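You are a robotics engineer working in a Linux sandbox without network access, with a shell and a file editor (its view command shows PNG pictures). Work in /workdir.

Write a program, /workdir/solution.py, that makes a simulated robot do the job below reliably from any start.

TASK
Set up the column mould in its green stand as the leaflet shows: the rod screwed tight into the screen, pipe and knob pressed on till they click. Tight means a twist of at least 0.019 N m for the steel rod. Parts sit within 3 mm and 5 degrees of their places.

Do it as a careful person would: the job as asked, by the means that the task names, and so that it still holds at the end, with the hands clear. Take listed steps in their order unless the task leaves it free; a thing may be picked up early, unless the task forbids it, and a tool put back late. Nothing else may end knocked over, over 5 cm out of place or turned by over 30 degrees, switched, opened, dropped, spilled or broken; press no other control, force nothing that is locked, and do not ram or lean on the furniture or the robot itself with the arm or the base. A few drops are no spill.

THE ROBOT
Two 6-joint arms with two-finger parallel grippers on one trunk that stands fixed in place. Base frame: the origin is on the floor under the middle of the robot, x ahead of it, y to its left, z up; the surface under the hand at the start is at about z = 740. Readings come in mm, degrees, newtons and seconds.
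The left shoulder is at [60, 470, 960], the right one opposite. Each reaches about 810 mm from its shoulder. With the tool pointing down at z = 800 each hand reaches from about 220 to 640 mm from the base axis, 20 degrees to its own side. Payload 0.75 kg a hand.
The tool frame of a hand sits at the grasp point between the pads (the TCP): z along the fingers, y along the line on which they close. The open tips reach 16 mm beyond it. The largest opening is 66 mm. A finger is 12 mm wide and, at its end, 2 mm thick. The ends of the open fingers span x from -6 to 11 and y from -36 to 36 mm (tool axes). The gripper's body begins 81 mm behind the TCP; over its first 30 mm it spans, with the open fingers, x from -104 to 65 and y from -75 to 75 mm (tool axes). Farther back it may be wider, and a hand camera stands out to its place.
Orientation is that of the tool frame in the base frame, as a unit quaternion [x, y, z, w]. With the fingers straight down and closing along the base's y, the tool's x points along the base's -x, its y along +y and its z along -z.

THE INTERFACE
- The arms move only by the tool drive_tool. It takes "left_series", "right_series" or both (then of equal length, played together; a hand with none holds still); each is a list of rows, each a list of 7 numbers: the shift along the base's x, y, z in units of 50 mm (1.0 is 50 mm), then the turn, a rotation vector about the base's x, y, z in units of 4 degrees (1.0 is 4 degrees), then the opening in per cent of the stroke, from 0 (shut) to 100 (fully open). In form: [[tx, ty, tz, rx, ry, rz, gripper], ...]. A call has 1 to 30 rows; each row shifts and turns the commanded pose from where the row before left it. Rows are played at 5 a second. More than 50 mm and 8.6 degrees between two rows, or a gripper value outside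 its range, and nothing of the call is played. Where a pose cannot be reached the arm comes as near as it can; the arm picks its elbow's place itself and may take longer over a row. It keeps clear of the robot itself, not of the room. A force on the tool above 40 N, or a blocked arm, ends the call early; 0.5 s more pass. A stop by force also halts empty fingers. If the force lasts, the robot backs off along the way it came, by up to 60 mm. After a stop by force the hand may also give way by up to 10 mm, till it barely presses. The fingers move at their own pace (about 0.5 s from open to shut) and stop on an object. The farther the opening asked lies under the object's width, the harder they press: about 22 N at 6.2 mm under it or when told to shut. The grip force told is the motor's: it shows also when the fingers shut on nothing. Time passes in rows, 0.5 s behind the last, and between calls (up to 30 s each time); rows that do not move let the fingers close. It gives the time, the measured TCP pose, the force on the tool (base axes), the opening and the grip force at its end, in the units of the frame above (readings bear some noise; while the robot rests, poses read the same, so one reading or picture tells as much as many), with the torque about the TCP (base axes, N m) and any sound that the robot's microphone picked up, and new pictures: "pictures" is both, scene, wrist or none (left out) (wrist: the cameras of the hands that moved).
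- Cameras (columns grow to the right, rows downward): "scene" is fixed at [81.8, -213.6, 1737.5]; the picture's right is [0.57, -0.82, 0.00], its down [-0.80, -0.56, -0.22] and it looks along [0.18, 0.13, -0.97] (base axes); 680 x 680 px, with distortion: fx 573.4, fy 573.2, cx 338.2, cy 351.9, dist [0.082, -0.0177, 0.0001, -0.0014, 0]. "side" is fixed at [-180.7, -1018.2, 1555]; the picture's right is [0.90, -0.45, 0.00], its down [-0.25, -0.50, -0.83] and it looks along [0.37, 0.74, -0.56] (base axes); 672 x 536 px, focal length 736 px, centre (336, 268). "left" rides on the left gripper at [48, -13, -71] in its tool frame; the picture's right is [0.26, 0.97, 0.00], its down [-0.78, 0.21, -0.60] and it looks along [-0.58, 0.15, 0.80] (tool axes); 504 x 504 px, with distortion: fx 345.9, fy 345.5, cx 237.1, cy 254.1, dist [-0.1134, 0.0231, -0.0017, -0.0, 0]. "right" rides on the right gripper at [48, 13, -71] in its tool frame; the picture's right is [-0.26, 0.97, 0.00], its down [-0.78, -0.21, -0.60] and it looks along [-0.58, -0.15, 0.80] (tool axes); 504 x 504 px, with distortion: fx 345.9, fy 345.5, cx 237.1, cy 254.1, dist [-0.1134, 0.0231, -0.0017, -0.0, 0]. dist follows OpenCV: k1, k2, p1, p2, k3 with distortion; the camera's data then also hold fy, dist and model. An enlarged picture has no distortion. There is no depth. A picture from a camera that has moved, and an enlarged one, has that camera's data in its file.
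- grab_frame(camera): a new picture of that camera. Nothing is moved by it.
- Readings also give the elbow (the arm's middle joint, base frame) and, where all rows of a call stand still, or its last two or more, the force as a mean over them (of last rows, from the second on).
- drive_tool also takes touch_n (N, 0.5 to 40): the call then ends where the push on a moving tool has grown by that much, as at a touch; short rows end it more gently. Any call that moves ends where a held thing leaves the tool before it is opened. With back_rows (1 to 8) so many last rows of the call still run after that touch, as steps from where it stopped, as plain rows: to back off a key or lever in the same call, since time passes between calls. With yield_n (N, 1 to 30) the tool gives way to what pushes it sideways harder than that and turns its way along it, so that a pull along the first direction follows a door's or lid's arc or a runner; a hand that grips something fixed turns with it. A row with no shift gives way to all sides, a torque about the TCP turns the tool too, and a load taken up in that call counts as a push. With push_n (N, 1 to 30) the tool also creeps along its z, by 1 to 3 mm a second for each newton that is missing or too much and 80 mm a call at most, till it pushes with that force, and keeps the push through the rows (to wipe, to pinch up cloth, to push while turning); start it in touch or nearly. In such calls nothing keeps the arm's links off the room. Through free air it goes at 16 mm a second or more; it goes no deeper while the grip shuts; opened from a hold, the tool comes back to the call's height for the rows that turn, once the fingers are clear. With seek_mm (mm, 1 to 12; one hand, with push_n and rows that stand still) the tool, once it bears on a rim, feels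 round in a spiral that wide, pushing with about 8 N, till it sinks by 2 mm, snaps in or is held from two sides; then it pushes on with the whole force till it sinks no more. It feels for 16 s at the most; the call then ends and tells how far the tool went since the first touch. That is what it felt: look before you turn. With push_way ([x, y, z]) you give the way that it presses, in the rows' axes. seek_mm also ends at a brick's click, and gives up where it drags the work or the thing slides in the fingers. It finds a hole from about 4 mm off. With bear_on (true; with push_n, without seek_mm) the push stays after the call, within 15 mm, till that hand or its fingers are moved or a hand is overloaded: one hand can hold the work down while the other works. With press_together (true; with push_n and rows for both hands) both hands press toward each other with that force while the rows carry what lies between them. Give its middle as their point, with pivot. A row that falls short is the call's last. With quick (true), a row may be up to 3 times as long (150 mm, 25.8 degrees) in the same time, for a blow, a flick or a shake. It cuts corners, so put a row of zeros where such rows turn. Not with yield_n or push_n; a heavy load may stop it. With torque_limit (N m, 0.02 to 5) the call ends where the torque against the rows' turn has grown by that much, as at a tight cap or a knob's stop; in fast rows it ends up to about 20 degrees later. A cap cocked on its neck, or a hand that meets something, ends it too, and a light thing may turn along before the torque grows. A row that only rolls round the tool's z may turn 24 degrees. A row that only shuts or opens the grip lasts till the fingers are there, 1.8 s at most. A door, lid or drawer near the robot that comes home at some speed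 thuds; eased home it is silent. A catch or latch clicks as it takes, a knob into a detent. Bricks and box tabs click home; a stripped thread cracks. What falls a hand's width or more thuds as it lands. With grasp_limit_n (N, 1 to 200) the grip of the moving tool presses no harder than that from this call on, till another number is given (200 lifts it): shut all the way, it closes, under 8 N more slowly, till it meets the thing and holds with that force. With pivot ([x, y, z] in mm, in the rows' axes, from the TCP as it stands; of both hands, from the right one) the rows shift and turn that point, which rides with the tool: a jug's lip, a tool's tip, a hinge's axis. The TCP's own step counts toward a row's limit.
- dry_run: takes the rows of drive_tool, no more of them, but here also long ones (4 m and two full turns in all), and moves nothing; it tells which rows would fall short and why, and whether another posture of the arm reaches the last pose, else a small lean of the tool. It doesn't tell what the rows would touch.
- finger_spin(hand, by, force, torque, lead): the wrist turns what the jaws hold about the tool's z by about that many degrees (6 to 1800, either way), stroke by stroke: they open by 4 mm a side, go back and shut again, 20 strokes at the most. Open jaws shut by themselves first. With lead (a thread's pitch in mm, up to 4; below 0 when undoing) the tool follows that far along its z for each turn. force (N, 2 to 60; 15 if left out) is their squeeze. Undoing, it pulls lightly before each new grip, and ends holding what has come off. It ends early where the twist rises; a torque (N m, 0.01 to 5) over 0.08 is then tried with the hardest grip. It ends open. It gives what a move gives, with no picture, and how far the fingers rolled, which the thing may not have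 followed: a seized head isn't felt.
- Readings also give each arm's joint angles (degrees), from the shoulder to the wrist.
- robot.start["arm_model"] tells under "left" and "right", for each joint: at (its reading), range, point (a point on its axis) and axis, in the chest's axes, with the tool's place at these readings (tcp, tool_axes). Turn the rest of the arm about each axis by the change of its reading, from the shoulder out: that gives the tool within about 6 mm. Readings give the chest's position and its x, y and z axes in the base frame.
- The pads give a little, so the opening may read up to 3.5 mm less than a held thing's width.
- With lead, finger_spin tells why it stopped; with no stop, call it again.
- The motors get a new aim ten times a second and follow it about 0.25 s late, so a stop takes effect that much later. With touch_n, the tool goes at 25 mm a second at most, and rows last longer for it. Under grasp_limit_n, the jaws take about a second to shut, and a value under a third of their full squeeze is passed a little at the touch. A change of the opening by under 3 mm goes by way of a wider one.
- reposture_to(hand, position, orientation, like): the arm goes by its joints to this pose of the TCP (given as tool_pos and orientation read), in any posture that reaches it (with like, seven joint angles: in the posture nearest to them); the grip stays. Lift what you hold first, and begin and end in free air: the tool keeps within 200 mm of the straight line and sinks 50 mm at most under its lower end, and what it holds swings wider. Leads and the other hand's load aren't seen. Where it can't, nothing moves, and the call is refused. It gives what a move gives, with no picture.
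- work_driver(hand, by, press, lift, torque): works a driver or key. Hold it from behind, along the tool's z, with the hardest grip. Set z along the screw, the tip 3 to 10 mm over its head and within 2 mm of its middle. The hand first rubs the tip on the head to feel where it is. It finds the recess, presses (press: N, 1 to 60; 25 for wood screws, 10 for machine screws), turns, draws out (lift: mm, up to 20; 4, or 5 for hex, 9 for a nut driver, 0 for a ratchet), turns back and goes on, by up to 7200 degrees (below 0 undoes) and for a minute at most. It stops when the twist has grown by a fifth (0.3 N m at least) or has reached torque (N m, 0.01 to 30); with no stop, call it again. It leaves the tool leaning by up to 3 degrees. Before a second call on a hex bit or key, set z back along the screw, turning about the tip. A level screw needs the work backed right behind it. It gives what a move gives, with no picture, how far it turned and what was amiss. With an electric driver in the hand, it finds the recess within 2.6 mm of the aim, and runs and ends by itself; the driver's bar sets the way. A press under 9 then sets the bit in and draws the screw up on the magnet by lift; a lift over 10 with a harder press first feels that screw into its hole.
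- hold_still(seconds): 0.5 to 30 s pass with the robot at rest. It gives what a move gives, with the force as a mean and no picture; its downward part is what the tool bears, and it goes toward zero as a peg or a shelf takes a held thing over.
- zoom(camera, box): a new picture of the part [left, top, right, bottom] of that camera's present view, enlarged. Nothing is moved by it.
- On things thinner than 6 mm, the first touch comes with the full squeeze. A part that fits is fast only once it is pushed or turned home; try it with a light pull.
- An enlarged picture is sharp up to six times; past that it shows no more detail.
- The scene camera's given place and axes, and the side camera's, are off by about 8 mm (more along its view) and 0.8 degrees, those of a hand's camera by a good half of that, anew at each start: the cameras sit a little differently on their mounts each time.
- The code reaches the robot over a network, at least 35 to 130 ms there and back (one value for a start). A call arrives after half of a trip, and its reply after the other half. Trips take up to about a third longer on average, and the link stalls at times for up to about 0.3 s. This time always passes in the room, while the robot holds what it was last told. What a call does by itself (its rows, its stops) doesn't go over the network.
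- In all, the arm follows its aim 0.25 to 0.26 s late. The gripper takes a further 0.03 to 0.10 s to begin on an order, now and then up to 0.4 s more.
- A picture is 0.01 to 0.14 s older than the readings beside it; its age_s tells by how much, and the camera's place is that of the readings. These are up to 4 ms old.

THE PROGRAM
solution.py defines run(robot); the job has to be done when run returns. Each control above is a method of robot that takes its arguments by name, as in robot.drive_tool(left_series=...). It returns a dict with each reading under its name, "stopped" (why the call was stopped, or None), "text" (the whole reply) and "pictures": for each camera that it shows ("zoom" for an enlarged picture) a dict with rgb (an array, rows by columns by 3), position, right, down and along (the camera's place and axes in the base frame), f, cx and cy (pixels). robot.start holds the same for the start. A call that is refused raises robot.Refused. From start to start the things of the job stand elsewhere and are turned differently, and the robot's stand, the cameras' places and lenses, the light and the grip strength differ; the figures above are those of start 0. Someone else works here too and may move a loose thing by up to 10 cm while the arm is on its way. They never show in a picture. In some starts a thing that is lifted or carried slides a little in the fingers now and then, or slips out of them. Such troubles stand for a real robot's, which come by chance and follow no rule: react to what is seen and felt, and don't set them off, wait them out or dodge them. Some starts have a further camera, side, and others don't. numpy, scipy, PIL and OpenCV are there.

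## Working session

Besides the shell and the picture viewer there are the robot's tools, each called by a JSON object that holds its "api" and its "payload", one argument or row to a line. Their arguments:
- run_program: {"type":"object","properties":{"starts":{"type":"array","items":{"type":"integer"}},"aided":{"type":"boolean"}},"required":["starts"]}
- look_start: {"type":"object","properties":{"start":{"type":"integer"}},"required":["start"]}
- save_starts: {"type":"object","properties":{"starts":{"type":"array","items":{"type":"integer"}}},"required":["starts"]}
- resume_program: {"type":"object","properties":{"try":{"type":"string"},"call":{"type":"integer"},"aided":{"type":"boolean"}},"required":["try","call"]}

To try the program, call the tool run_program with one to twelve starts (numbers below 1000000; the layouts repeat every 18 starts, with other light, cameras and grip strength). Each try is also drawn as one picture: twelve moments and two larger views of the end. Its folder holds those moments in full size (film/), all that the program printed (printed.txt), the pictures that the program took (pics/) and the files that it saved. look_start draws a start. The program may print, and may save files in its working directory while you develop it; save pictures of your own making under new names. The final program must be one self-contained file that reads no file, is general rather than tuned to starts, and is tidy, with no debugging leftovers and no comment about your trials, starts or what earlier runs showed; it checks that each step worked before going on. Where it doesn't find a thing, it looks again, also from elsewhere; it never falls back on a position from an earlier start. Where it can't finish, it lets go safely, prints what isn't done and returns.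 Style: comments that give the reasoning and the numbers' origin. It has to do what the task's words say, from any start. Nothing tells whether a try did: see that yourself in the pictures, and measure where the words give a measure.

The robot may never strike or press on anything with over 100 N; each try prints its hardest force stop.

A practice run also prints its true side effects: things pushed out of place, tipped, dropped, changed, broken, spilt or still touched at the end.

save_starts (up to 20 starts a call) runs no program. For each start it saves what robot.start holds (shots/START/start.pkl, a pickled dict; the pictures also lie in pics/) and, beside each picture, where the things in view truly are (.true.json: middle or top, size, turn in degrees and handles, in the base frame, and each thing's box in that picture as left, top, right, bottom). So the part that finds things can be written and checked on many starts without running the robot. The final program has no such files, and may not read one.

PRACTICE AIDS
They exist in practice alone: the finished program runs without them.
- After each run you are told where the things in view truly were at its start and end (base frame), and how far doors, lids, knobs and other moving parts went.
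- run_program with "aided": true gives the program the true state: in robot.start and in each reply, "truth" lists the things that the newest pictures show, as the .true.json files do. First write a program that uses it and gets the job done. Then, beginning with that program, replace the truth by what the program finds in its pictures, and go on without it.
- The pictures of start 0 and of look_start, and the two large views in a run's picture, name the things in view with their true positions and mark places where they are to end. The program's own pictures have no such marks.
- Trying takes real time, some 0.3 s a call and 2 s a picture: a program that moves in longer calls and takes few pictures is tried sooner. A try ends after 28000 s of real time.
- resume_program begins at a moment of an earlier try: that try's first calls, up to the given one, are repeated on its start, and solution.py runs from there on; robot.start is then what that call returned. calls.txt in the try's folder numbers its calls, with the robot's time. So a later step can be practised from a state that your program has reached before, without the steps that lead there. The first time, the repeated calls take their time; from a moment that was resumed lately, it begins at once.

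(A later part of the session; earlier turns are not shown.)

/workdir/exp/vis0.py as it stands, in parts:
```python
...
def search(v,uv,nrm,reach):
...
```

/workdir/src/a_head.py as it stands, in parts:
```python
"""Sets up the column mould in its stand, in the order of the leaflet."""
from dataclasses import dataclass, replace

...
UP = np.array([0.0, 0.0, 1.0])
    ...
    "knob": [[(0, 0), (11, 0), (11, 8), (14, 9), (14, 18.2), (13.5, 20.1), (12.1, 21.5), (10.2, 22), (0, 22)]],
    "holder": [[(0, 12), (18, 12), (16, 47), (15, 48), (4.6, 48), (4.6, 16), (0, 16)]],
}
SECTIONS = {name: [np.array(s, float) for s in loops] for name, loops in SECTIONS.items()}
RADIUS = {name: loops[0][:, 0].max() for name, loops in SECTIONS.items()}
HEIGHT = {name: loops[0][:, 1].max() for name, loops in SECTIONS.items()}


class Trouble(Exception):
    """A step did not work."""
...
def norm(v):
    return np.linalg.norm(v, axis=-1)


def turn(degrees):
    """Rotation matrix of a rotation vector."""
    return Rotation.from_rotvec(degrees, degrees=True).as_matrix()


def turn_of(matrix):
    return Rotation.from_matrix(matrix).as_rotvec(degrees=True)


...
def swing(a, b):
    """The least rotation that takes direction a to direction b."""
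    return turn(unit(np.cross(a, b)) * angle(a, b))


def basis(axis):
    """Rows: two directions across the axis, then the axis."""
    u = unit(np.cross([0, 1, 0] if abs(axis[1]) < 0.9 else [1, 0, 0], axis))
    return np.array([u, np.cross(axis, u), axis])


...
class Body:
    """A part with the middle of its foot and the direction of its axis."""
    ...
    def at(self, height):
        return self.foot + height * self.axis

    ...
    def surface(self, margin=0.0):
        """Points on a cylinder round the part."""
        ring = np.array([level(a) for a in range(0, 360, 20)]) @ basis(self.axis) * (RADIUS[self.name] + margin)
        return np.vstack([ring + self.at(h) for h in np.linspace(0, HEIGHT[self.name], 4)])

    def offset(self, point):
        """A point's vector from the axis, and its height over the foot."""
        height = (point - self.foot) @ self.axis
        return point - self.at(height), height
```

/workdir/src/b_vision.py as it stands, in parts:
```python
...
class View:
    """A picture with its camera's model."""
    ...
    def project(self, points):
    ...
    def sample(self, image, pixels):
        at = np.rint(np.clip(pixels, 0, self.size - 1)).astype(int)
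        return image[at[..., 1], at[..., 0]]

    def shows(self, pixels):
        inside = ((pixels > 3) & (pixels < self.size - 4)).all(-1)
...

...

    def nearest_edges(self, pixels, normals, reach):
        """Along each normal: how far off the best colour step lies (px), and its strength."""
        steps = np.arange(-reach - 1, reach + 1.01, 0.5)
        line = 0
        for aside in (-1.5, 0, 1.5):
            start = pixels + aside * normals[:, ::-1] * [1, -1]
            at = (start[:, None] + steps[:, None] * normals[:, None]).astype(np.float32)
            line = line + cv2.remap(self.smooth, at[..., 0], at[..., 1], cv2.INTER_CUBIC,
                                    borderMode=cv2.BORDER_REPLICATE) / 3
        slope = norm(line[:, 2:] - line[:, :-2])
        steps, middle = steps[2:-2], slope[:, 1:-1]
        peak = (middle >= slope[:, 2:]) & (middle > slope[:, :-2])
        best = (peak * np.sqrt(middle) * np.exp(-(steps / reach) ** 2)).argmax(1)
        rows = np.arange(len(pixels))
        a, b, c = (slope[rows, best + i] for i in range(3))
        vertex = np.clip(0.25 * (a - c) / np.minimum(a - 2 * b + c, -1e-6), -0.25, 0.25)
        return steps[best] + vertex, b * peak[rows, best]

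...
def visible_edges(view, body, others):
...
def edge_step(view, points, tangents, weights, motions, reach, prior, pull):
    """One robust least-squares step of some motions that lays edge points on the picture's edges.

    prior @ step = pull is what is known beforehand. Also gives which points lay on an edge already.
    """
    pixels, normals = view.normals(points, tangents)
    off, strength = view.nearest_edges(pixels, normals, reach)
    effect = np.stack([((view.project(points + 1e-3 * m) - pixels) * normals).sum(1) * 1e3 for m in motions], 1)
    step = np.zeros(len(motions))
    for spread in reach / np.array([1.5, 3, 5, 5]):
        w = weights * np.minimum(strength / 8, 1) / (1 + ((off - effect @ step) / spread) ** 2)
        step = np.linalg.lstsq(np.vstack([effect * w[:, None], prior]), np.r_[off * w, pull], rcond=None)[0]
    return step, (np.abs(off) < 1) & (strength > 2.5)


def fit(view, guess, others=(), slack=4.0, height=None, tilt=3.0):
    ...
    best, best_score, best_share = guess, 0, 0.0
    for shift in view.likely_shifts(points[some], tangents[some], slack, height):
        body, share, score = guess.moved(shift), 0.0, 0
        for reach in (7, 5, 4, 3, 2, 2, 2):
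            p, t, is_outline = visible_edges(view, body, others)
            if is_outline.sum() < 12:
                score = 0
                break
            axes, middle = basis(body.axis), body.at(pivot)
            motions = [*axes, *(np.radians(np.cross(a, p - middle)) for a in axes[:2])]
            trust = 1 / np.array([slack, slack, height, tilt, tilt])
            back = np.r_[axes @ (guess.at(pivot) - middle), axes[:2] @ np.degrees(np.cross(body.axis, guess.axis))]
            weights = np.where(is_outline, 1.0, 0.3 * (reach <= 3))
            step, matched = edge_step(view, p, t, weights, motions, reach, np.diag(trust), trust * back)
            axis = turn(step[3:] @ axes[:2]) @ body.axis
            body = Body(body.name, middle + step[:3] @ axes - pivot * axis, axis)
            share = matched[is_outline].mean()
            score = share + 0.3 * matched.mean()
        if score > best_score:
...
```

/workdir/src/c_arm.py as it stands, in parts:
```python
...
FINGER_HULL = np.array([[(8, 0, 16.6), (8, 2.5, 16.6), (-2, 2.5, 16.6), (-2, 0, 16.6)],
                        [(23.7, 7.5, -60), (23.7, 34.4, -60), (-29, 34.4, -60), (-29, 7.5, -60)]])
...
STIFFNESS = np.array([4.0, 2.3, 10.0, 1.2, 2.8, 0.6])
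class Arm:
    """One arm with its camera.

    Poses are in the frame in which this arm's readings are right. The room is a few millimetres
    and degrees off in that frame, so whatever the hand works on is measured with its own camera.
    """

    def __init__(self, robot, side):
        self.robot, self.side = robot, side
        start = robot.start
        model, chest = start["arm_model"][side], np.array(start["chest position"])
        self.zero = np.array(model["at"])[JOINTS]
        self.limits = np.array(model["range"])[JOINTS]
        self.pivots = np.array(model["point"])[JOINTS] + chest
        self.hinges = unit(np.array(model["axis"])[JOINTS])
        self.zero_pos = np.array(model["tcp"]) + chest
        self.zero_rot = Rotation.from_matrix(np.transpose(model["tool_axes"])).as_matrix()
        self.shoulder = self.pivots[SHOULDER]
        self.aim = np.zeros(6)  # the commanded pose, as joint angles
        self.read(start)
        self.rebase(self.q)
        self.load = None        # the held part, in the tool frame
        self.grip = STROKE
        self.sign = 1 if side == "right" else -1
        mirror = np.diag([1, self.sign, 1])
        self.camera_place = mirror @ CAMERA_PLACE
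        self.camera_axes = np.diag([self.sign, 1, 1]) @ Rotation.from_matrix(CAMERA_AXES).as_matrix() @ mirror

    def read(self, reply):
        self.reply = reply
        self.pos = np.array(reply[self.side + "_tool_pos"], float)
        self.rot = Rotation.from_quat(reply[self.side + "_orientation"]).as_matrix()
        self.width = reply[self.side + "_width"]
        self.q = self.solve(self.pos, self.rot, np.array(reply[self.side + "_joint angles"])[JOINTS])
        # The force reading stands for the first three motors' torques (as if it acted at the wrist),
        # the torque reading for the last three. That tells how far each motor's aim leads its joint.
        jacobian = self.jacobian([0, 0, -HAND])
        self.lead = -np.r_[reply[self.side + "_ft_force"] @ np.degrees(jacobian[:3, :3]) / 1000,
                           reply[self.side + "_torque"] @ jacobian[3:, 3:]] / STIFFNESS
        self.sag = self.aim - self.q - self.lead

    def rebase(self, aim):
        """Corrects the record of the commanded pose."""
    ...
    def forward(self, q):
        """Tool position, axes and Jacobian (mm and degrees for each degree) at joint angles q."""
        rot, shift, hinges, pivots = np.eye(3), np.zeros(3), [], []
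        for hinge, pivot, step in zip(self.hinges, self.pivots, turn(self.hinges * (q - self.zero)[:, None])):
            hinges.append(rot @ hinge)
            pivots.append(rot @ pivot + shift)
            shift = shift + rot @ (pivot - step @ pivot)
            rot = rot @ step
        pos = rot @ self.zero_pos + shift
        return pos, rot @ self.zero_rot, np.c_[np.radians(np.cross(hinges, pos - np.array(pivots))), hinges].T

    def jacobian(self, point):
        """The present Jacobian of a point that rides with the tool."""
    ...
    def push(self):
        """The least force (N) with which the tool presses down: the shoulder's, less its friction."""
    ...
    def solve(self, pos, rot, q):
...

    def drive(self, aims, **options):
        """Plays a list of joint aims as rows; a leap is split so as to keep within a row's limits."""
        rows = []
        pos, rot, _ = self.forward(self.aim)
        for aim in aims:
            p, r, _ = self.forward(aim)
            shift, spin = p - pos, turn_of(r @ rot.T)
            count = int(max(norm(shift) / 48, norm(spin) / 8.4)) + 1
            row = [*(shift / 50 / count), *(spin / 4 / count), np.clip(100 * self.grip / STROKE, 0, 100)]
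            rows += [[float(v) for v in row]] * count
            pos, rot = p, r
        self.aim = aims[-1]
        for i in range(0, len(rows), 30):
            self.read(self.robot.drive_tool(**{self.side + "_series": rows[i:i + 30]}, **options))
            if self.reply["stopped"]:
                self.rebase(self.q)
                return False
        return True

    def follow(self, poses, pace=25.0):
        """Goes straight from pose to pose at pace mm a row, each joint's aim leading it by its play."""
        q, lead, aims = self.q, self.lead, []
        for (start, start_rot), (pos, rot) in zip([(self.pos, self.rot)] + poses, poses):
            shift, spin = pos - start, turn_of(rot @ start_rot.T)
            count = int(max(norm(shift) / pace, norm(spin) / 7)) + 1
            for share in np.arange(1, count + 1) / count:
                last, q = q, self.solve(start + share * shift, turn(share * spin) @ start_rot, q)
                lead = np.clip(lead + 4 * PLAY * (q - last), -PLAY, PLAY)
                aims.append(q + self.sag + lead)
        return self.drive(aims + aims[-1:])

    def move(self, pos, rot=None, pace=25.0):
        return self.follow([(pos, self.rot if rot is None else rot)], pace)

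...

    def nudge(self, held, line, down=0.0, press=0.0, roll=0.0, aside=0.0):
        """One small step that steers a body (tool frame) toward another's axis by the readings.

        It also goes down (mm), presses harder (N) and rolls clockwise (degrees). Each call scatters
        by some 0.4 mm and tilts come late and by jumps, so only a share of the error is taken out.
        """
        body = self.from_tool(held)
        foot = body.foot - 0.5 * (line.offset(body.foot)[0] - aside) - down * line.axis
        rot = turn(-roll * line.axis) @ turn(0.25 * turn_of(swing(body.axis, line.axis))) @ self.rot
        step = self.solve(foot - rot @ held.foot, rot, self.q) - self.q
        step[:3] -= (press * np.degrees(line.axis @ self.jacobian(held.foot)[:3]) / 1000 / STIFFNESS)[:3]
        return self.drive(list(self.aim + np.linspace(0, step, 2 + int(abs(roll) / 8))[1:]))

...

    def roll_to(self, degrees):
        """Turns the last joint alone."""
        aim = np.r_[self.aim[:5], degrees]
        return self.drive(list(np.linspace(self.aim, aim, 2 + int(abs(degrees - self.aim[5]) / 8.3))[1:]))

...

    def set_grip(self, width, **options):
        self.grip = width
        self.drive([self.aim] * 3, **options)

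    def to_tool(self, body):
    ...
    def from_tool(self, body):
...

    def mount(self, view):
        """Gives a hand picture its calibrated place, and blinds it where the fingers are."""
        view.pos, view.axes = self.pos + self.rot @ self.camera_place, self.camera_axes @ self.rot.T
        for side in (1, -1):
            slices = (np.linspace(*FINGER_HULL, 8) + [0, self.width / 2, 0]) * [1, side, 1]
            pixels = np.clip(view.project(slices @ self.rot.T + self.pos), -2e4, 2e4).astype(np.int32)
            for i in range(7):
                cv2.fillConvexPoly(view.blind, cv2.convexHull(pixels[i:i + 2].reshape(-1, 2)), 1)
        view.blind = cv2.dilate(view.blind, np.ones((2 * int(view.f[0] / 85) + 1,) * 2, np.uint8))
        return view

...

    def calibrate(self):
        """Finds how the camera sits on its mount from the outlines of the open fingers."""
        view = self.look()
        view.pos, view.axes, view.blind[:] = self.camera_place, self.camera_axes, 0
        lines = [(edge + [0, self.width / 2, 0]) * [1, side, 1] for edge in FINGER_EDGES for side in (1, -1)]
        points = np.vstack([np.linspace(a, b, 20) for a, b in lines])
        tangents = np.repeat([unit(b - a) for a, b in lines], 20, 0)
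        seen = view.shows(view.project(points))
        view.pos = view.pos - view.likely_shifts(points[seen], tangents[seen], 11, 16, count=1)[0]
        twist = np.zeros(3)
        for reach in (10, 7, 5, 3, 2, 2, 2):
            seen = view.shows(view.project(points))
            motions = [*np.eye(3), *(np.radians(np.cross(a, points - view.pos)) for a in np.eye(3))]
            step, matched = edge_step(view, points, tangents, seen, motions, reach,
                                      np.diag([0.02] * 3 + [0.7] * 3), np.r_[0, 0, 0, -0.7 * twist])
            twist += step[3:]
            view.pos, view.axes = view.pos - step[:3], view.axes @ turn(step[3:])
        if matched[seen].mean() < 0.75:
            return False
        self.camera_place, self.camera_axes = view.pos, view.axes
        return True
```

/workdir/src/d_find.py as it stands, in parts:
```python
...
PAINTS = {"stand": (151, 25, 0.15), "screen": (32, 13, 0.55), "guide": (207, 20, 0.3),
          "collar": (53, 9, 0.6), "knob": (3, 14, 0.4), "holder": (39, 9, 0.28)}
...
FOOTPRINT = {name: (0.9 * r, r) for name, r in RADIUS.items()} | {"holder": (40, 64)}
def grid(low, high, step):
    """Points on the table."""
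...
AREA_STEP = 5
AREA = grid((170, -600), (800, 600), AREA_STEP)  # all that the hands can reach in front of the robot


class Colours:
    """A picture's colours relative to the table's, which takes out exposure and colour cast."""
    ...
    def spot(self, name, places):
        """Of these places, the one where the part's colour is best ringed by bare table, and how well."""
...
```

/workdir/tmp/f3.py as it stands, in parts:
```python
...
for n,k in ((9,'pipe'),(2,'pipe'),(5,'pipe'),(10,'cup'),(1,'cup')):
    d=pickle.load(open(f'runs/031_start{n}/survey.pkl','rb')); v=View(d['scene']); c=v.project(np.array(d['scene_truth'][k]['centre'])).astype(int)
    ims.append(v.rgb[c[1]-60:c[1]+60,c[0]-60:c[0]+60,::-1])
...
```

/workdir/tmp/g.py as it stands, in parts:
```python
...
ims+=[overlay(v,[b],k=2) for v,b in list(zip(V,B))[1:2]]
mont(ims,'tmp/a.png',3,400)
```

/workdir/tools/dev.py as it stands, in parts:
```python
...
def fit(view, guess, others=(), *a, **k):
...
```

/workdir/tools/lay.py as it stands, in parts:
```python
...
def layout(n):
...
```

View /workdir/start0/pics/000_scene.png

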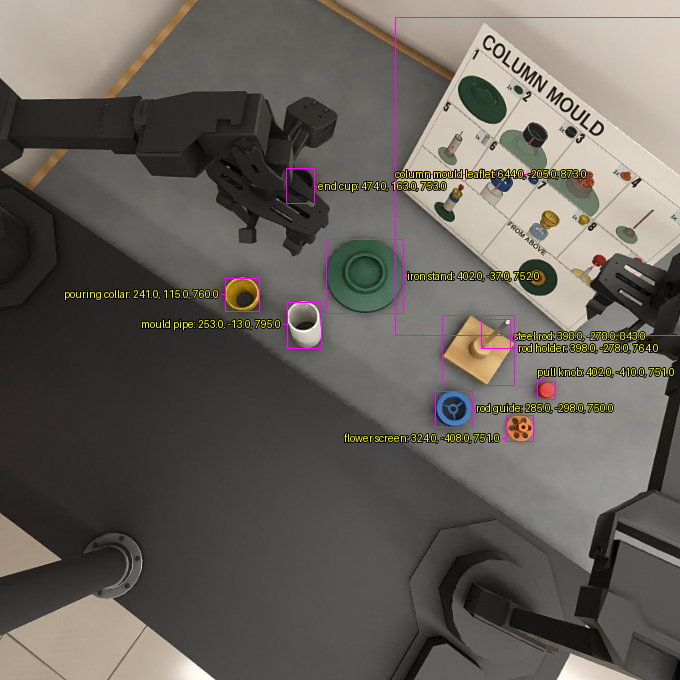

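```bash
cd /workdir && python3 tools/lay.py | cut -c1-400; python3 - <<'E'
import sys; sys.path.insert(0,'tools')
from lay import *
for n in range(18):
    T=layout(n)
    print(n,' '.join(f"{k[:4]}:{T[k]['centre'][0]:.0f},{T[k]['centre'][1]:.0f}" for k in T), T['leaflet'].get('size'), T['leaflet'].get('yaw'), T['leaflet'].get('foot_top_z'))
print(T['leaflet']); print(T['stand'])
E
for f in t1 t2 t3; do echo "=== $f"; cat exp/$f.py; done
```

```text
0 stan:612/552 cup:515/756 scre:917/271 rod:821/389 pipe:520/496 guid:800/283 coll:398/612 knob:944/347
1 stan:632/626 cup:406/619 scre:512/729 rod:722/458 pipe:513/846 guid:663/385 coll:557/522 knob:798/302
2 stan:722/599 cup:733/774 scre:1034/506 rod:842/491 pipe:656/715 guid:701/459 coll:488/776 knob:854/336
3 stan:589/594 cup:466/571 scre:721/505 rod:799/565 pipe:494/724 guid:848/369 coll:378/694 knob:585/436
4 stan:640/698 cup:436/703 scre:741/338 rod:791/599 pipe:497/791 guid:688/540 coll:594/827 knob:510/581
5 stan:601/630 cup:600/472 scre:860/390 rod:750/478 pipe:467/611 guid:700/387 coll:402/811 knob:774/683
6 stan:749/676 cup:726/458 scre:797/362 rod:857/559 pipe:548/803 guid:892/371 coll:565/670 knob:1001/544
7 stan:559/636 cup:618/409 scre:727/318 rod:675/517 pipe:559/876 guid:846/383 coll:620/805 knob:806/549
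8 stan:571/474 cup:569/641 scre:453/678 rod:765/429 pipe:686/524 guid:898/344 coll:359/773 knob:729/356
9 stan:738/602 cup:595/542 scre:798/364 rod:916/571 pipe:684/400 guid:992/486 coll:472/726 knob:878/431
10 stan:396/685 cup:602/426 scre:702/533 rod:865/421 pipe:700/372 guid:929/553 coll:633/736 knob:812/329
11 stan:503/579 cup:643/432 scre:833/235 rod:813/453 pipe:539/738 guid:667/526 coll:374/750 knob:709/326
12 stan:684/606 cup:484/838 scre:523/692 rod:793/508 pipe:446/598 guid:855/372 coll:622/735 knob:683/419
13 stan:653/541 cup:477/606 scre:632/748 rod:856/507 pipe:512/664 guid:825/394 coll:358/693 knob:945/407
14 stan:681/605 cup:677/387 scre:872/269 rod:821/472 pipe:489/663 guid:775/379 coll:332/772 knob:732/293
15 stan:581/539 cup:461/623 scre:708/389 rod:729/470 pipe:247/842 guid:824/316 coll:463/775 knob:715/590
16 stan:577/538 cup:413/621 scre:480/678 rod:729/462 pipe:546/712 guid:877/359 coll:371/769 knob:662/605
17 stan:463/610 cup:541/725 scre:845/403 rod:847/534 pipe:388/819 guid:667/474 coll:692/611 knob:595/424
{'at': [11.24, 7.53, 0.0, 91.29, -0.12, 81.81, 11.06], 'range': [[-175.0, 175.0], [-104.0, 70.0], [0.0, 0.0], [2.0, 178.0], [-175.0, 175.0], [-105.0, 126.0], [-175.0, 175.0]], 'point': [[60.0, -470.0, -48.1], [60.0, -470.0, 0.0], [60.0, -470.0, 0.0], [156.5, -450.8, 289.6], [350.3, -412.3, 258.9], [447.2, -393.0, 243.6], [446.2, -393.5, 138.9]], 'axis': [[0.0, 0.0, 1.0], [-0.195, 0.9808, 0.0], [0.
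0 stan:402,-37 cup:474,163 scre:324,-408 guid:285,-298 coll:241,115 rod:398,-278 pipe:253,-13 knob:402,-410 hold:398,-278 leaf:644,-205 [420.0, 193.0, 265.0] -100.0 [740.0, 1005.0]
1 stan:478,-4 cup:258,116 scre:454,143 guid:282,-155 coll:324,-20 rod:402,-166 pipe:519,241 knob:303,-290 hold:402,-166 leaf:692,-76 [420.0, 193.0, 265.0] -87.0 [740.0, 1005.0]
=== t1
def refind(self, name):
    r = self.robot.hold_still(seconds=0.5) if False else self.robot.last
    T = truth(r)
    return tbody(T, name) if name in T else self.things[name]
Bench.refind = refind
def plan(B, name, rise=50):
    st = B.things['stand']; b = B.things[name]; h = GRIPS[name][0]
    opts = []
    for arm in (B.left, B.right):
        for lean in range(0, 56, 5):
            c1, r1 = B.stance(arm, name, b.at(h), lean, 60, [name])
            c2, r2 = B.stance(arm, name, st.at(h + SEATS[name]), lean, rise, [name, 'stand'] + B.built)
            opts.append((c1 + c2, arm, lean, r1, r2))
    c, arm, lean, r1, r2 = min(opts, key=lambda o: o[0]); print('PLAN', name, arm.side, lean, c)
    return arm, r1, r2
def inhand(arm):
    v = arm.look(); b, q = fit(v, arm.from_tool(arm.load), slack=5, tilt=4); arm.load = arm.to_tool(b); print('   load', arm.load.foot, arm.load.axis); return v
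def over(arm, st, h):
    rot = swing(arm.rot @ arm.load.axis, st.axis) @ arm.rot
    return st.at(h) - rot @ arm.load.foot, rot
def run(robot):
    robot = Spy(robot); B = Bench(robot); R, L = B.right, B.left; B.built = []
    R.calibrate(), L.calibrate()
    T = truth(robot.start); B.things = {n: tbody(T, n) for n in SECTIONS}
    t0 = time.process_time(); B.park(L); B.park(R); print('cpu', time.process_time() - t0)
    for name in ('cup', 'screen'):
        t0 = time.process_time(); arm, r1, r2 = plan(B, name); print('cpu', time.process_time() - t0)
        B.pick(arm, name, r1)
        arm.move(arm.pos + UP * 45, pace=12); inhand(arm)
        st = B.refind('stand')
        B.travel(arm, st.at(85) - r2 @ arm.load.foot, r2)
        oth = lambda: [arm.from_tool(arm.load)] + [Body(n, st.at(SEATS[n]), st.axis) for n in B.built]
        v = inhand(arm); st, q = fit(v, st, oth(), slack=20, height=12)
        rim = 24 if name == 'cup' else 40
        arm.move(*over(arm, st, rim + 12), 10)
        v = inhand(arm); st, q = fit(v, st, oth())
        arm.move(*over(arm, st, rim + 4), 5); arm.trim(*over(arm, st, rim + 3), arm.load.foot)
        for h in np.arange(rim - 2, SEATS[name] - 9, -5):
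            arm.move(*over(arm, st, h), 3, free=False); ashow(arm); print('   off', h, st.offset(arm.from_tool(arm.load).foot))
        v = inhand(arm); st, q = fit(v, st, oth()); print('   off', h, st.offset(arm.from_tool(arm.load).foot))
        arm.move(arm.pos, free=False); arm.set_grip(min(66, GRIPS[name][1] + 12)); ashow(arm); arm.load = None
        arm.move(arm.pos + st.axis * 35, pace=8)
        v = arm.look(); B.built.append(name); bs = [Body(n, st.at(SEATS[n]), st.axis) for n in B.built]
        st, q = fit(v, st, bs); b, q = fit(v, bs[-1], [st] + bs[:-1]); print('   END', st.offset(b.foot), angle(st.axis, b.axis))
        B.things[name] = b
        tshow(robot.last, 'stand', *B.built)
        B.park(arm)
    print('.' * 3000)
=== t2
def run(robot):
    robot, B, L, R = setup(robot, CAL)
    R.true_roll()
    c, rot = B.stance(R, 'rod', B.things['rod'].at(155), 0, 50, ['rod'])
    PINCH[0] = 1
    b = B.pick(R, 'rod', rot)
    R.move(R.pos + b.axis * 50, pace=6); inhand(R)
    sc = Body('screen', np.array([362, -28, 756.]), UP); rot = downward(heading(sc.foot - R.shoulder) - 155)
    B.travel(R, sc.at(70) - rot @ R.load.foot, rot)
    R.move(sc.at(50) - rot @ R.load.foot - 14 * rot[:, 0], rot, 8)
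    cup = Body('cup', sc.at(-4), UP)
    v = inhand(R, [cup]); sc, q = fit(v, sc, [cup, R.from_tool(R.load)], slack=14)
    v = R.look_closely(cup); cup, q = fit(v, Body('cup', sc.at(-4), sc.axis), [sc, R.from_tool(R.load)], slack=6); sc, q = fit(v, sc, [cup, R.from_tool(R.load)])
    p, rot = over(R, sc, 36); R.move(p, rot, 5)
    R.feed(R.load, sc, 10, 3); tt(robot, 'rod', 'screen')
    def st():
        r = R.reply; T = truth(robot.last); h = R.from_tool(R.load); print(DEV['calls'], 'roll', R.q[5].round(0), *cup.offset(h.foot)[0][:2].round(1), cup.offset(h.foot)[1].round(1), 'tilt', angle(h.axis, cup.axis).round(1), 'push', R.push().round(1), r['right_ft_force'], r['right_torque'][2], R.width, *[(T[n]['centre'], T[n]['yaw'], T[n]['tilt']) for n in ('rod', 'screen')], T['cup']['yaw'])
    DEV['verbose'] = False
    for i in range(6):
        while R.q[5] < 125:
            R.nudge(R.load, cup, press=0.6 * (4 - R.push()), roll=39); st()
        R.move(R.pos); R.set_grip(18); R.roll_to(-155); R.nudge(R.load, cup); R.nudge(R.load, cup); st(); R.set_grip(0)
        inhand(R); R.feed(R.load, cup, 10, 3); print()
        if R.width < 3: break
    print('.' * 3000)
=== t3
def run(robot):
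    robot = Spy(robot); B = Bench(robot); R = B.right; L = B.left
    def roll(to):
        a = R.aim.copy(); a[5] = to; return R.drive(list(np.linspace(R.aim, a, int(abs(to - R.aim[5]) / 8.3) + 2)[1:]))
    def st(t): print(t, 'q', R.q.round(0), 'aim-q', R.aim - R.q, R.pos, np.degrees(R.rot[:2, 2]), R.reply['right_ft_force'])
    def cal():
        es = []
        for to in (-135, -45, 45, 135):
            roll(to); st('roll'); es.append(turn_of(R.forward(R.aim)[1].T @ R.rot))
        e = np.mean(es, 0); print('E', e); p, r, _ = R.forward(R.aim); R.aim = R.solve(p, r @ turn(e), R.aim); roll(0); st('0')
    L.move(L.shoulder + [260, 0, 80], downward(0))
    R.move(R.shoulder + [400, 0, 90], downward(0)); st('a')
    cal(); cal()
    R.move(R.pos + [-30, 0, 0], touch_n=0.5); st('touch')
    R.drive([R.aim] * 3); st('after')
    cal(); cal()
    for r, z in ((420, 90), (500, 90), (420, 90), (300, 90), (300, 30), (420, 30), (540, 30), (500, 30), (420, 30)):
        R.move(R.shoulder + level(-5) * r + UP * z, downward(0)); st((r, z))
    print('.' * 3000)Traceback (most recent call last):
  File "<stdin>", line 5, in <module>
KeyError: 'leaflet'
```

```bash
cd /workdir && python3 - <<'E'
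import sys; sys.path.insert(0,'tools')
from lay import *
import matplotlib
for n in range(18):
    T=layout(n)
    L=T.get('leaflet',{})
    print(n,' '.join(f"{k[:4]}:{T[k]['centre'][0]:.0f},{T[k]['centre'][1]:.0f}" for k in T), L.get('size'), L.get('yaw'), L.get('foot_top_z'))
T=layout(0);print(T['leaflet']); print(T['stand'])
E
python3 - <<'E'
import sys; sys.path.insert(0,'/workdir/tools')
import os; os.chdir('/workdir')
from lay import *
for n in range(18):
    T=layout(n)
    L=T.get('leaflet',{})
    print(n,' '.join(f"{k[:4]}:{T[k]['centre'][0]:.0f},{T[k]['centre'][1]:.0f}" for k in T), L.get('size'), L.get('yaw'), L.get('foot_top_z'))
T=layout(0);print(T['leaflet']); print(T['stand'])
E
cat runs/032_start0/printed.txt | head -30; ls runs/032_start0; cat exp/s1.py
```

```text
0 stan:402,-37 cup:474,163 scre:324,-408 guid:285,-298 coll:241,115 rod:398,-278 pipe:253,-13 knob:402,-410 hold:398,-278 leaf:644,-205 [420.0, 193.0, 265.0] -100.0 [740.0, 1005.0]
1 stan:478,-4 cup:258,116 scre:454,143 guid:282,-155 coll:324,-20 rod:402,-166 pipe:519,241 knob:303,-290 hold:402,-166 leaf:692,-76 [420.0, 193.0, 265.0] -87.0 [740.0, 1005.0]
2 stan:520,-86 cup:648,33 scre:565,-432 guid:388,-149 coll:462,194 rod:499,-249 pipe:558,43 knob:365,-328 hold:499,-249 None None None
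3 stan:419,3 cup:277,58 scre:443,-141 guid:392,-310 coll:303,180 rod:539,-170 pipe:436,149 knob:258,-81 hold:539,-170 leaf:744,50 [420.0, 193.0, 265.0] -92.0 [740.0, 1005.0]
4 stan:535,41 cup:368,162 scre:299,-231 guid:450,-97 coll:576,176 rod:561,-142 pipe:478,202 knob:336,41 hold:561,-142 None None None
5 stan:457,19 cup:316,-73 scre:417,-312 guid:318,-181 coll:405,264 rod:438,-178 pipe:321,83 knob:614,-70 hold:438,-178 None None None
6 stan:594,-55 cup:405,-169 scre:361,-268 guid:411,-350 coll:458,69 rod:562,-225 pipe:527,183 knob:596,-375 hold:562,-225 leaf:778,-38 [420.0, 193.0, 265.0] -91.0 [740.0, 1005.0]
7 stan:427,49 cup:262,-114 scre:265,-227 guid:405,-303 coll:585,140 rod:421,-100 pipe:570,242 knob:529,-185 hold:421,-100 leaf:762,24 [420.0, 193.0, 265.0] -91.0 [740.0, 1005.0]
8 stan:288,-54 cup:440,46 scre:365,135 guid:388,-366 coll:343,249 rod:404,-213 pipe:435,-104 knob:309,-215 hold:404,-213 leaf:614,-38 [420.0, 193.0, 265.0] -88.0 [740.0, 1005.0]
9 stan:532,-97 cup:379,-32 scre:363,-268 guid:541,-398 coll:418,162 rod:596,-273 pipe:318,-164 knob:461,-311 hold:596,-273 None None None
10 stan:314,166 cup:264,-96 scre:454,-111 guid:585,-296 coll:555,75 rod:447,-304 pipe:302,-187 knob:337,-293 hold:447,-304 leaf:730,21 [420.0, 193.0, 265.0] -86.0 [740.0, 1005.0]
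11 stan:327,44 cup:314,-121 scre:256,-340 guid:423,-90 coll:342,225 rod:452,-242 pipe:482,135 knob:258,-211 hold:452,-242 leaf:704,-91 [420.0, 193.0, 265.0] -72.0 [740.0, 1005.0]
12 stan:500,-54 cup:491,249 scre:439,109 guid:398,-315 coll:546,82 rod:489,-197 pipe:284,84 knob:336,-155 hold:489,-197 leaf:730,-35 [420.0, 193.0, 265.0] -84.0 [740.0, 1005.0]
13 stan:425,-71 cup:326,74 scre:561,85 guid:405,-279 coll:279,187 rod:518,-253 pipe:408,95 knob:458,-387 hold:518,-253 leaf:726,14 [420.0, 193.0, 265.0] -91.0 [740.0, 1005.0]
14 stan:497,-52 cup:297,-164 scre:308,-366 guid:363,-243 coll:316,258 rod:472,-240 pipe:387,107 knob:241,-239 hold:472,-240 leaf:757,-98 [420.0, 193.0, 265.0] -94.0 [740.0, 1005.0]
15 stan:364,-25 cup:326,93 scre:326,-186 guid:331,-308 coll:440,206 rod:418,-165 pipe:273,345 knob:509,-87 hold:418,-165 leaf:691,96 [420.0, 193.0, 265.0] -81.0 [740.0, 1005.0]
16 stan:359,-23 cup:270,114 scre:391,122 guid:395,-340 coll:352,241 rod:410,-169 pipe:471,111 knob:484,-38 hold:410,-169 leaf:699,-103 [420.0, 193.0, 265.0] -94.0 [740.0, 1005.0]
17 stan:315,84 cup:476,124 scre:422,-293 guid:376,-117 coll:510,-56 rod:537,-230 pipe:397,277 knob:254,-93 hold:537,-230 leaf:730,-53 [420.0, 193.0, 265.0] -91.0 [740.0, 1005.0]
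{'name': 'column mould leaflet', 'centre': [644.0, -205.0, 873.0], 'size': [420.0, 193.0, 265.0], 'yaw': -100.0, 'tilt': 0, 'foot_top_z': [740.0, 1005.0], 'box': [442, 148, 670, 384]}
{'name': 'iron stand', 'centre': [402.0, -37.0, 752.0], 'size': [140.0, 140.0, 24.0], 'yaw': 5.0, 'tilt': 0, 'foot_top_z': [740.0, 764.0], 'box': [341, 262, 414, 308]}
def run(robot):
    robot = Spy(robot); B = Bench(robot); out = {}
    for a in (B.left, B.right):
        ok = a.calibrate(); print(a.side, ok, a.camera_place)
        p = a.shoulder + [260, 0, 80]; a.follow([(np.r_[a.pos[:2], max(a.pos[2], 1040)], a.rot), (p, downward(0))], 32)
        out[a.side + '_arm'] = (a.pos, a.rot, a.balls(a.pos, a.rot, a.width))
    for c in ('scene', 'side'):
        try:
            r = robot.grab_frame(camera=c); out[c] = r['pictures'][c]; out[c + '_truth'] = truth(r)
        except robot.Refused as e: print(e)
    pickle.dump(out, open('survey.pkl', 'wb'))Traceback (most recent call last):
  File "<stdin>", line 3, in <module>
ModuleNotFoundError: No module named 'matplotlib'
cat: runs/032_start0/printed.txt: No such file or directory
ls: cannot access 'runs/032_start0': No such file or directory
```

```bash
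cd /workdir; ls runs | tr '\n' ' '; grep -l "'stand'" exp/p*.py; cat exp/p2.py | head -40; grep -rh "heard" runs/*/printed.txt | cut -c1-200 | sort | uniq -c | head; grep -rl "gripped" runs/*/printed.txt | head
```

```text
002_start0 003_start6 004_start0 005_start1 005_start15 005_start16 006_start16 009_start0 010_start0 011_start0 012_start15 013_start15 014_start15 015_start15 016_start15 017_start15 018_start15 019_start15 020_start15 021_start15 021_start3 022_start15 023_start15 024_start15 025_start15 026_start15 027_start15 028_start15 029_start15 030_start15 031_start0 031_start1 031_start10 031_start11 031_start2 031_start3 031_start4 031_start5 031_start6 031_start7 031_start8 031_start9 032_start1 032_start11 032_start3 032_start5 032_start8 032_start9 exec(open('tools/off.py').read())
log=pickle.load(open(sorted(glob.glob('runs/*/log.pkl'))[-1],'rb'))
M=np.array([level(43),level(133),UP])
P=np.array([l[4] for l in log])@M.T; Tp=np.array([l[4]+165*l[5][:,2] for l in log])@M.T
for k in range(4):
    s=slice(81+20*k,102+20*k)
    for n,X in (('tcp',P),('tip',Tp)):
        for j in range(3 if n=='tcp' else 2): print(k,n,'rtz'[j],(X[s,j]-X[s,j][0]).round(1))
      1    [22 drive_tool t=555.2] stopped=None ['heard: snap']
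      1    [41 drive_tool t=603.6] stopped=None ['heard: thud']
runs/012_start15/printed.txt
runs/013_start15/printed.txt
runs/023_start15/printed.txt
runs/026_start15/printed.txt
runs/030_start15/printed.txt
```

```bash
cd /workdir && mkdir -p old && cp -r src old/src1 && cp tools/dev.py old/dev1.py && python3 - <<'E'
import re
def sub(path, old, new, count=1):
    s=open(path).read()
    assert old in s, (path, old)
    open(path,'w').write(s.replace(old,new,count))
A='src/a_head.py'
sub(A,'import dataclass, replace','import dataclass')
sub(A,'''    "holder": [[(0, 12), (18, 12), (16, 47), (15, 48), (4.6, 48), (4.6, 16), (0, 16)]],
}
SECTIONS = {name: [np.array(s, float) for s in loops] for name, loops in SECTIONS.items()}
RADIUS = {name: loops[0][:, 0].max() for name, loops in SECTIONS.items()}
HEIGHT = {name: loops[0][:, 1].max() for name, loops in SECTIONS.items()}
''','''    "holder": [[(4.55, 16), (18, 16), (16.2, 46.3), (15.6, 47.5), (14.5, 48), (4.55, 48)]],
}
SECTIONS = {name: [np.array(s, float) for s in loops] for name, loops in SECTIONS.items()}
# The leaflet's order, with the height of each part's foot in the finished mould.
SEATS = {"stand": 0, "cup": 14, "screen": 18, "rod": 35, "pipe": 18, "guide": 118, "collar": 131, "knob": 199}
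ORDER = list(SEATS)
# The mould as far as it is built is a solid of revolution too.
SECTIONS |= {"mould to " + last: [s + (0, SEATS[name]) for name in ORDER[:i + 1] for s in SECTIONS[name]]
             for i, last in enumerate(ORDER)}
RADIUS = {name: np.vstack(loops)[:, 0].max() for name, loops in SECTIONS.items()}
HEIGHT = {name: np.vstack(loops)[:, 1].max() for name, loops in SECTIONS.items()}
''')
sub(A,'''    def offset(self, point):''','''    def motions(self, points, height):
        """How points of the part move for a mm of each shift, and a degree of each tilt about that height."""
        axes = basis(self.axis)
        return [*axes, *(np.radians(np.cross(a, points - self.at(height))) for a in axes[:2])]

    def offset(self, point):''')
B='src/b_vision.py'
sub(B,'''    def nearest_edges(self''','''    def effects(self, points, tangents, motions):
        """How far (px) each motion takes each edge point across its edge."""
        pixels, normals = self.normals(points, tangents)
        return np.stack([((self.project(points + 1e-3 * m) - pixels) * normals).sum(1) * 1e3 for m in motions], 1)

    def nearest_edges(self''')
sub(B,'''    pixels, normals = view.normals(points, tangents)
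    off, strength = view.nearest_edges(pixels, normals, reach)
    effect = np.stack([((view.project(points + 1e-3 * m) - pixels) * normals).sum(1) * 1e3 for m in motions], 1)
    step = np.zeros(len(motions))
''','''    off, strength = view.nearest_edges(*view.normals(points, tangents), reach)
    effect, step = view.effects(points, tangents, motions), np.zeros(len(motions))
''')
sub(B,'''            axes, middle = basis(body.axis), body.at(pivot)
            motions = [*axes, *(np.radians(np.cross(a, p - middle)) for a in axes[:2])]
''','''            axes, middle, motions = basis(body.axis), body.at(pivot), body.motions(p, pivot)
''')
open(B,'a').write('''

def doubt(view, body, others):
    """The variance (square mm) that a fit would leave in the place of the body's top.

    Errors of neighbouring edge points go together, so each is taken to be as bad as 2 px.
    """
    points, tangents, outline = visible_edges(view, body, others)
    effect = view.effects(points, tangents, body.motions(points, HEIGHT[body.name]))[outline] / 2
    return np.trace(np.linalg.inv(effect.T @ effect + np.diag([0.02, 0.02, 0.02, 0.3, 0.3]))[:3, :3])
''')
C='src/c_arm.py'
sub(C,'''    Poses are in the frame in which this arm's readings are right. The room is a few millimetres
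    and degrees off in that frame, so whatever the hand works on is measured with its own camera.
''','''    The hand truly lies some millimetres and degrees from where it is read. So whatever it works on
    is measured with its own camera, and its tilt is corrected by things that stand upright.
''')
sub(C,'''        self.read(start)
''','''        self.skew = np.eye(3)   # turns the tool's axes as read into the true ones
        self.clicked = False
        self.read(start)
''')
sub(C,'''self.rot = Rotation.from_quat(reply[self.side + "_orientation"]).as_matrix()
''','''self.rot = self.skew @ Rotation.from_quat(reply[self.side + "_orientation"]).as_matrix()
        self.clicked |= bool(re.search("heard.*(snap|click)", reply["text"]))
''')
sub(A,'from dataclasses','import re\nfrom dataclasses')
sub(C,'''        return pos, rot @ self.zero_rot, np.c_[np.radians(np.cross(hinges, pos - np.array(pivots))), hinges].T
''','''        jacobian = np.c_[np.radians(np.cross(hinges, pos - np.array(pivots))), hinges @ self.skew.T].T
        return pos, self.skew @ rot @ self.zero_rot, jacobian
''')
sub(C,'''reply[self.side + "_torque"] @ jacobian[3:, 3:]]''','''reply[self.side + "_torque"] @ self.skew.T @ jacobian[3:, 3:]]''')
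sub(C,'''shift, spin = p - pos, turn_of(r @ rot.T)
            count = int(max(norm(shift) / 48''','''shift, spin = p - pos, self.skew.T @ turn_of(r @ rot.T)
            count = int(max(norm(shift) / 48''')
sub(C,'''                self.rebase(self.q)
                return False
        return True
''','''                self.rebase(self.q)
                raise Trouble(self.reply["stopped"])
''')
sub(C,'return self.drive(aims + aims[-1:])','self.drive(aims + aims[-1:])')
sub(C,'return self.follow([(pos, self.rot if rot is None else rot)], pace)','self.follow([(pos, self.rot if rot is None else rot)], pace)')
s=open(C).read()
a=s.index('    def nudge('); b=s.index('    def roll_to(')
s=s[:a]+'''    def nudge(self, held, line, down=0.0, press=0.0, roll=0.0):
        """One small step that steers a body (tool frame) toward another's axis by the readings.

        It also goes down (mm), presses harder (N) and rolls clockwise (degrees). Each call scatters
        by some 0.4 mm and tilts come late and by jumps, so only a share of the error is taken out.
        """
        body = self.from_tool(held)
        foot = body.foot - 0.5 * line.offset(body.foot)[0] - down * line.axis
        rot = turn(-roll * line.axis) @ turn(0.25 * turn_of(swing(body.axis, line.axis))) @ self.rot
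        step = self.solve(foot - rot @ held.foot, rot, self.q) - self.q
        step[:3] -= (press * np.degrees(line.axis @ self.jacobian(held.foot)[:3]) / 1000 / STIFFNESS)[:3]
        self.drive(list(self.aim + np.linspace(0, step, 2 + int(abs(roll) / 8))[1:]))

    def feed(self, held, line, height, force=3.0, step=2.0):
        """Lowers a body (tool frame) along another's axis; gives its last height over that one's foot.

        It ends at the height asked, at a click, or pressing with that force (N). Only a steady
        descent keeps the joints' friction on one side, so all exact placing is done this way.
        """
        now, gone = line.offset(self.from_tool(held).foot)[1], step * (self.push() < 1)
        self.clicked = False
        for _ in range(90):
            if now < height + 0.5 or self.clicked or (self.push() > force and gone < 0.25 * step):
                break
            # What the tool fell short by in the last step is asked for as force: 0.5 N a mm.
            ahead = min(step, now - height)
            gone = min(gone, ahead)
            self.nudge(held, line, gone, press=0.5 * (ahead - gone) * (self.push() < force))
            last, now = now, line.offset(self.from_tool(held).foot)[1]
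            gone = np.clip(0.4 * gone + 0.6 * (last - now), 0, step)
        return now

'''+s[b:]
s=s.replace('        return self.drive(list(np.linspace(self.aim, aim','        self.drive(list(np.linspace(self.aim, aim')
s=s.replace('''    def drive(self, aims, **options):''','''    def drive(self, aims):''').replace('''rows[i:i + 30]}, **options))''','''rows[i:i + 30]}))''')
s=s.replace('''    def set_grip(self, width, **options):
        self.grip = width
        self.drive([self.aim] * 3, **options)''','''    def set_grip(self, width):
        self.grip = width
        self.drive([self.aim] * 3)''')
a=s.index('    def mount('); b=s.index('    def calibrate(')
s=s[:a]+'''    def level_by(self, body):
        """Corrects the tool's tilt by a part that is known to stand upright; gives that part anew."""
        seen, fix = self.to_tool(body), swing(body.axis, UP)
        self.skew, self.rot = fix @ self.skew, fix @ self.rot
        return self.from_tool(seen)

    def view(self, picture, pose=None):
        """A hand picture with its calibrated place at a tool pose, blind where the fingers are."""
        view, (pos, rot) = View(picture), pose or (self.pos, self.rot)
        view.pos, view.axes = pos + rot @ self.camera_place, self.camera_axes @ rot.T
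        for side in (1, -1):
            slices = (np.linspace(*FINGER_HULL, 8) + [0, self.width / 2, 0]) * [1, side, 1]
            pixels = np.clip(view.project(slices @ rot.T + pos), -2e4, 2e4).astype(np.int32)
            for i in range(7):
                cv2.fillConvexPoly(view.blind, cv2.convexHull(pixels[i:i + 2].reshape(-1, 2)), 1)
        view.blind = cv2.dilate(view.blind, np.ones((2 * int(view.f[0] / 85) + 1,) * 2, np.uint8))
        return view

    def look(self):
        self.picture = self.robot.grab_frame(camera=self.side)["pictures"][self.side]
        return self.view(self.picture)

    def look_closely(self, *bodies):
        """An enlarged picture that frames these parts."""
        wide = self.view(self.picture)
        points = np.vstack([b.surface(margin=6) for b in bodies])
        pixels = np.clip(wide.project(points), 0, wide.size)
        half = np.clip(np.ptp(pixels, axis=0).max() / 2, wide.size[0] / 12, wide.size[0] / 2)
        middle = np.clip((pixels.min(0) + pixels.max(0)) / 2, half, wide.size - half)
        box = [int(v) for v in (*(middle - half), *(middle + half))]
        return self.view(self.robot.zoom(camera=self.side, box=box)["pictures"]["zoom"])

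'''+s[b:]
open(C,'w').write(s)
D='src/d_find.py'
open(D,'a').write('''
    def find(self, name):
        """The part's rough place anywhere in the area, or None."""
        found, least = None, 0.4
        for body, score in self.spot(name, AREA):
            if name not in PAINTS:  # there is much else that is black or white, so the shape must match too
                body, share = fit(self.view, body, slack=8, height=3, tilt=0.5)
                score *= 1.8 * share ** 2
            if score > least:
                found, least = body, score
        return found

    def room(self, things):
        """For each point of the area: how far (mm) it is to what is neither table nor one of the things."""
        view = self.view
        free = ((np.abs(self.light + 0.05) < 0.4) & (self.saturation < 0.15)).astype(np.uint8)
        for body in things:
            outline = body.surface(margin=FOOTPRINT[body.name][1] - RADIUS[body.name] + 15)
            cv2.fillConvexPoly(free, cv2.convexHull(view.project(outline).astype(np.int32)), 1)
        pixels = view.project(AREA)
        free = cv2.medianBlur(view.sample(free, pixels) * view.shows(pixels), 3)
        return cv2.distanceTransform(np.pad(free, 1), cv2.DIST_L2, 5)[1:-1, 1:-1] * AREA_STEP
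''')
sub(D,'''in front of the robot
''','''in front of the robot
MIDDLE = grid((330, -300), (520, 300), 10)       # where most of what shows is sure to be table
''')
E
cat tools/off.py
cat > exp/r1.py <<'E'
import glob,pickle,time
exec(''.join(open(f).read() for f in sorted(glob.glob('src/[a-d]_*.py'))))
ims=[]
for n in range(12):
    o=pickle.load(open(f'runs/031_start{n}/survey.pkl','rb')); t=time.time()
    c=Colours(View(o['scene']),MIDDLE); T=o['scene_truth']
    f={k:c.find(k) for k in ['stand','cup','screen','holder','pipe','guide','collar','knob']}
    print(n,round(time.time()-t,1),{k:(np.round(b.foot[:2]-T[k]['centre'][:2]).tolist() if b else None) for k,b in f.items()})
    f['rod']=Body('rod',f['holder'].at(16),UP)
    r=c.room([b for b in f.values() if b])
    im=c.view.rgb[...,::-1].copy(); px=c.view.project(AREA)
    for p,v in zip(px[::2,::2].reshape(-1,2),r[::2,::2].ravel()):
        if v==0 or v>=80: cv2.circle(im,tuple(p.astype(int)),1,(0,0,255) if v==0 else (0,255,0),-1)
    ims.append(cv2.resize(im,(400,400),interpolation=cv2.INTER_AREA))
cv2.imwrite('tmp/a.png',np.vstack([np.hstack(ims[i:i+4]) for i in (0,4,8)]))
E
python3 exp/r1.py
```

```text
import glob
exec(''.join(open(f).read() for f in sorted(glob.glob('/workdir/src/[a-z]_*.py'))))
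import pickle
np.set_printoptions(precision=2, suppress=True, linewidth=200)
def loadv(f):
    d = pickle.load(open(f, 'rb')); v = View.__new__(View)
    v.rgb = cv2.imdecode(d['png'], 1); v.blind = cv2.imdecode(d['blind'], 0)
    for n in ('pos', 'axes', 'f', 'centre', 'dist'): setattr(v, n, d[n])
    v.size = np.array(v.rgb.shape[1::-1]); v.smooth = cv2.GaussianBlur(v.rgb.astype(np.float32), (0, 0), 0.7)
    v.fits = [(Body(*g), [Body(*x) for x in o], a, k, Body(*b), s) for g, o, a, k, b, s in d['fits']]
    return v
def overlay(v, bodies, k=2, box=None, gamma=0.7, dots=True):
    im = cv2.resize((255 * (v.rgb[..., ::-1] / 255) ** gamma).astype(np.uint8), None, fx=k, fy=k, interpolation=cv2.INTER_CUBIC)
    for b in bodies:
        p, t, o = visible_edges(v, b, [x for x in bodies if x is not b])
        if not len(p): continue
        px, nr = v.normals(p, t); off, st = v.nearest_edges(px, nr, 2)
        for a, g, ol in zip(px, (np.abs(off) < 1) & (st > 2.5), o):
            cv2.circle(im, tuple(np.rint(((a + .5) * k - .5) * 16).astype(int)), 20 if ol else 12, (255, 255, 0) if g else (255, 0, 255), -1, cv2.LINE_AA, 4)
    if box is not None: im = im[max(0,int(box[1] * k)):int(box[3] * k), max(0,int(box[0] * k)):int(box[2] * k)]
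    return im
def around(v, b, m=1.3):
    px = np.clip(v.project(visible_edges(v, b, [])[0]), 0, v.size); c = (px.min(0) + px.max(0)) / 2; h = (px.max(0) - px.min(0)).max() / 2 * m
    return (*(c - h), *(c + h))
import sys; sys.path.insert(0, '/workdir/tools')
from mont import mont
0 3.1 {'stand': [11.0, -2.0], 'cup': [12.0, -3.0], 'screen': [14.0, -4.0], 'holder': [16.0, -4.0], 'pipe': [12.0, -4.0], 'guide': [14.0, -4.0], 'collar': [13.0, -5.0], 'knob': [12.0, -4.0]}
1 3.1 {'stand': [20.0, 13.0], 'cup': [20.0, 7.0], 'screen': [18.0, 10.0], 'holder': [23.0, 13.0], 'pipe': [16.0, 10.0], 'guide': [26.0, 12.0], 'collar': [24.0, 12.0], 'knob': [26.0, 15.0]}
2 2.7 {'stand': [-3.0, 6.0], 'cup': [-4.0, 5.0], 'screen': [-3.0, 11.0], 'holder': [-1.0, 6.0], 'pipe': [-2.0, 2.0], 'guide': [-2.0, 7.0], 'collar': [-2.0, 6.0], 'knob': [-1.0, 10.0]}Traceback (most recent call last):
  File "/workdir/exp/r1.py", line 8, in <module>
    print(n,round(time.time()-t,1),{k:(np.round(b.foot[:2]-T[k]['centre'][:2]).tolist() if b else None) for k,b in f.items()})
                                                           ~^^^
KeyError: 'holder'
```

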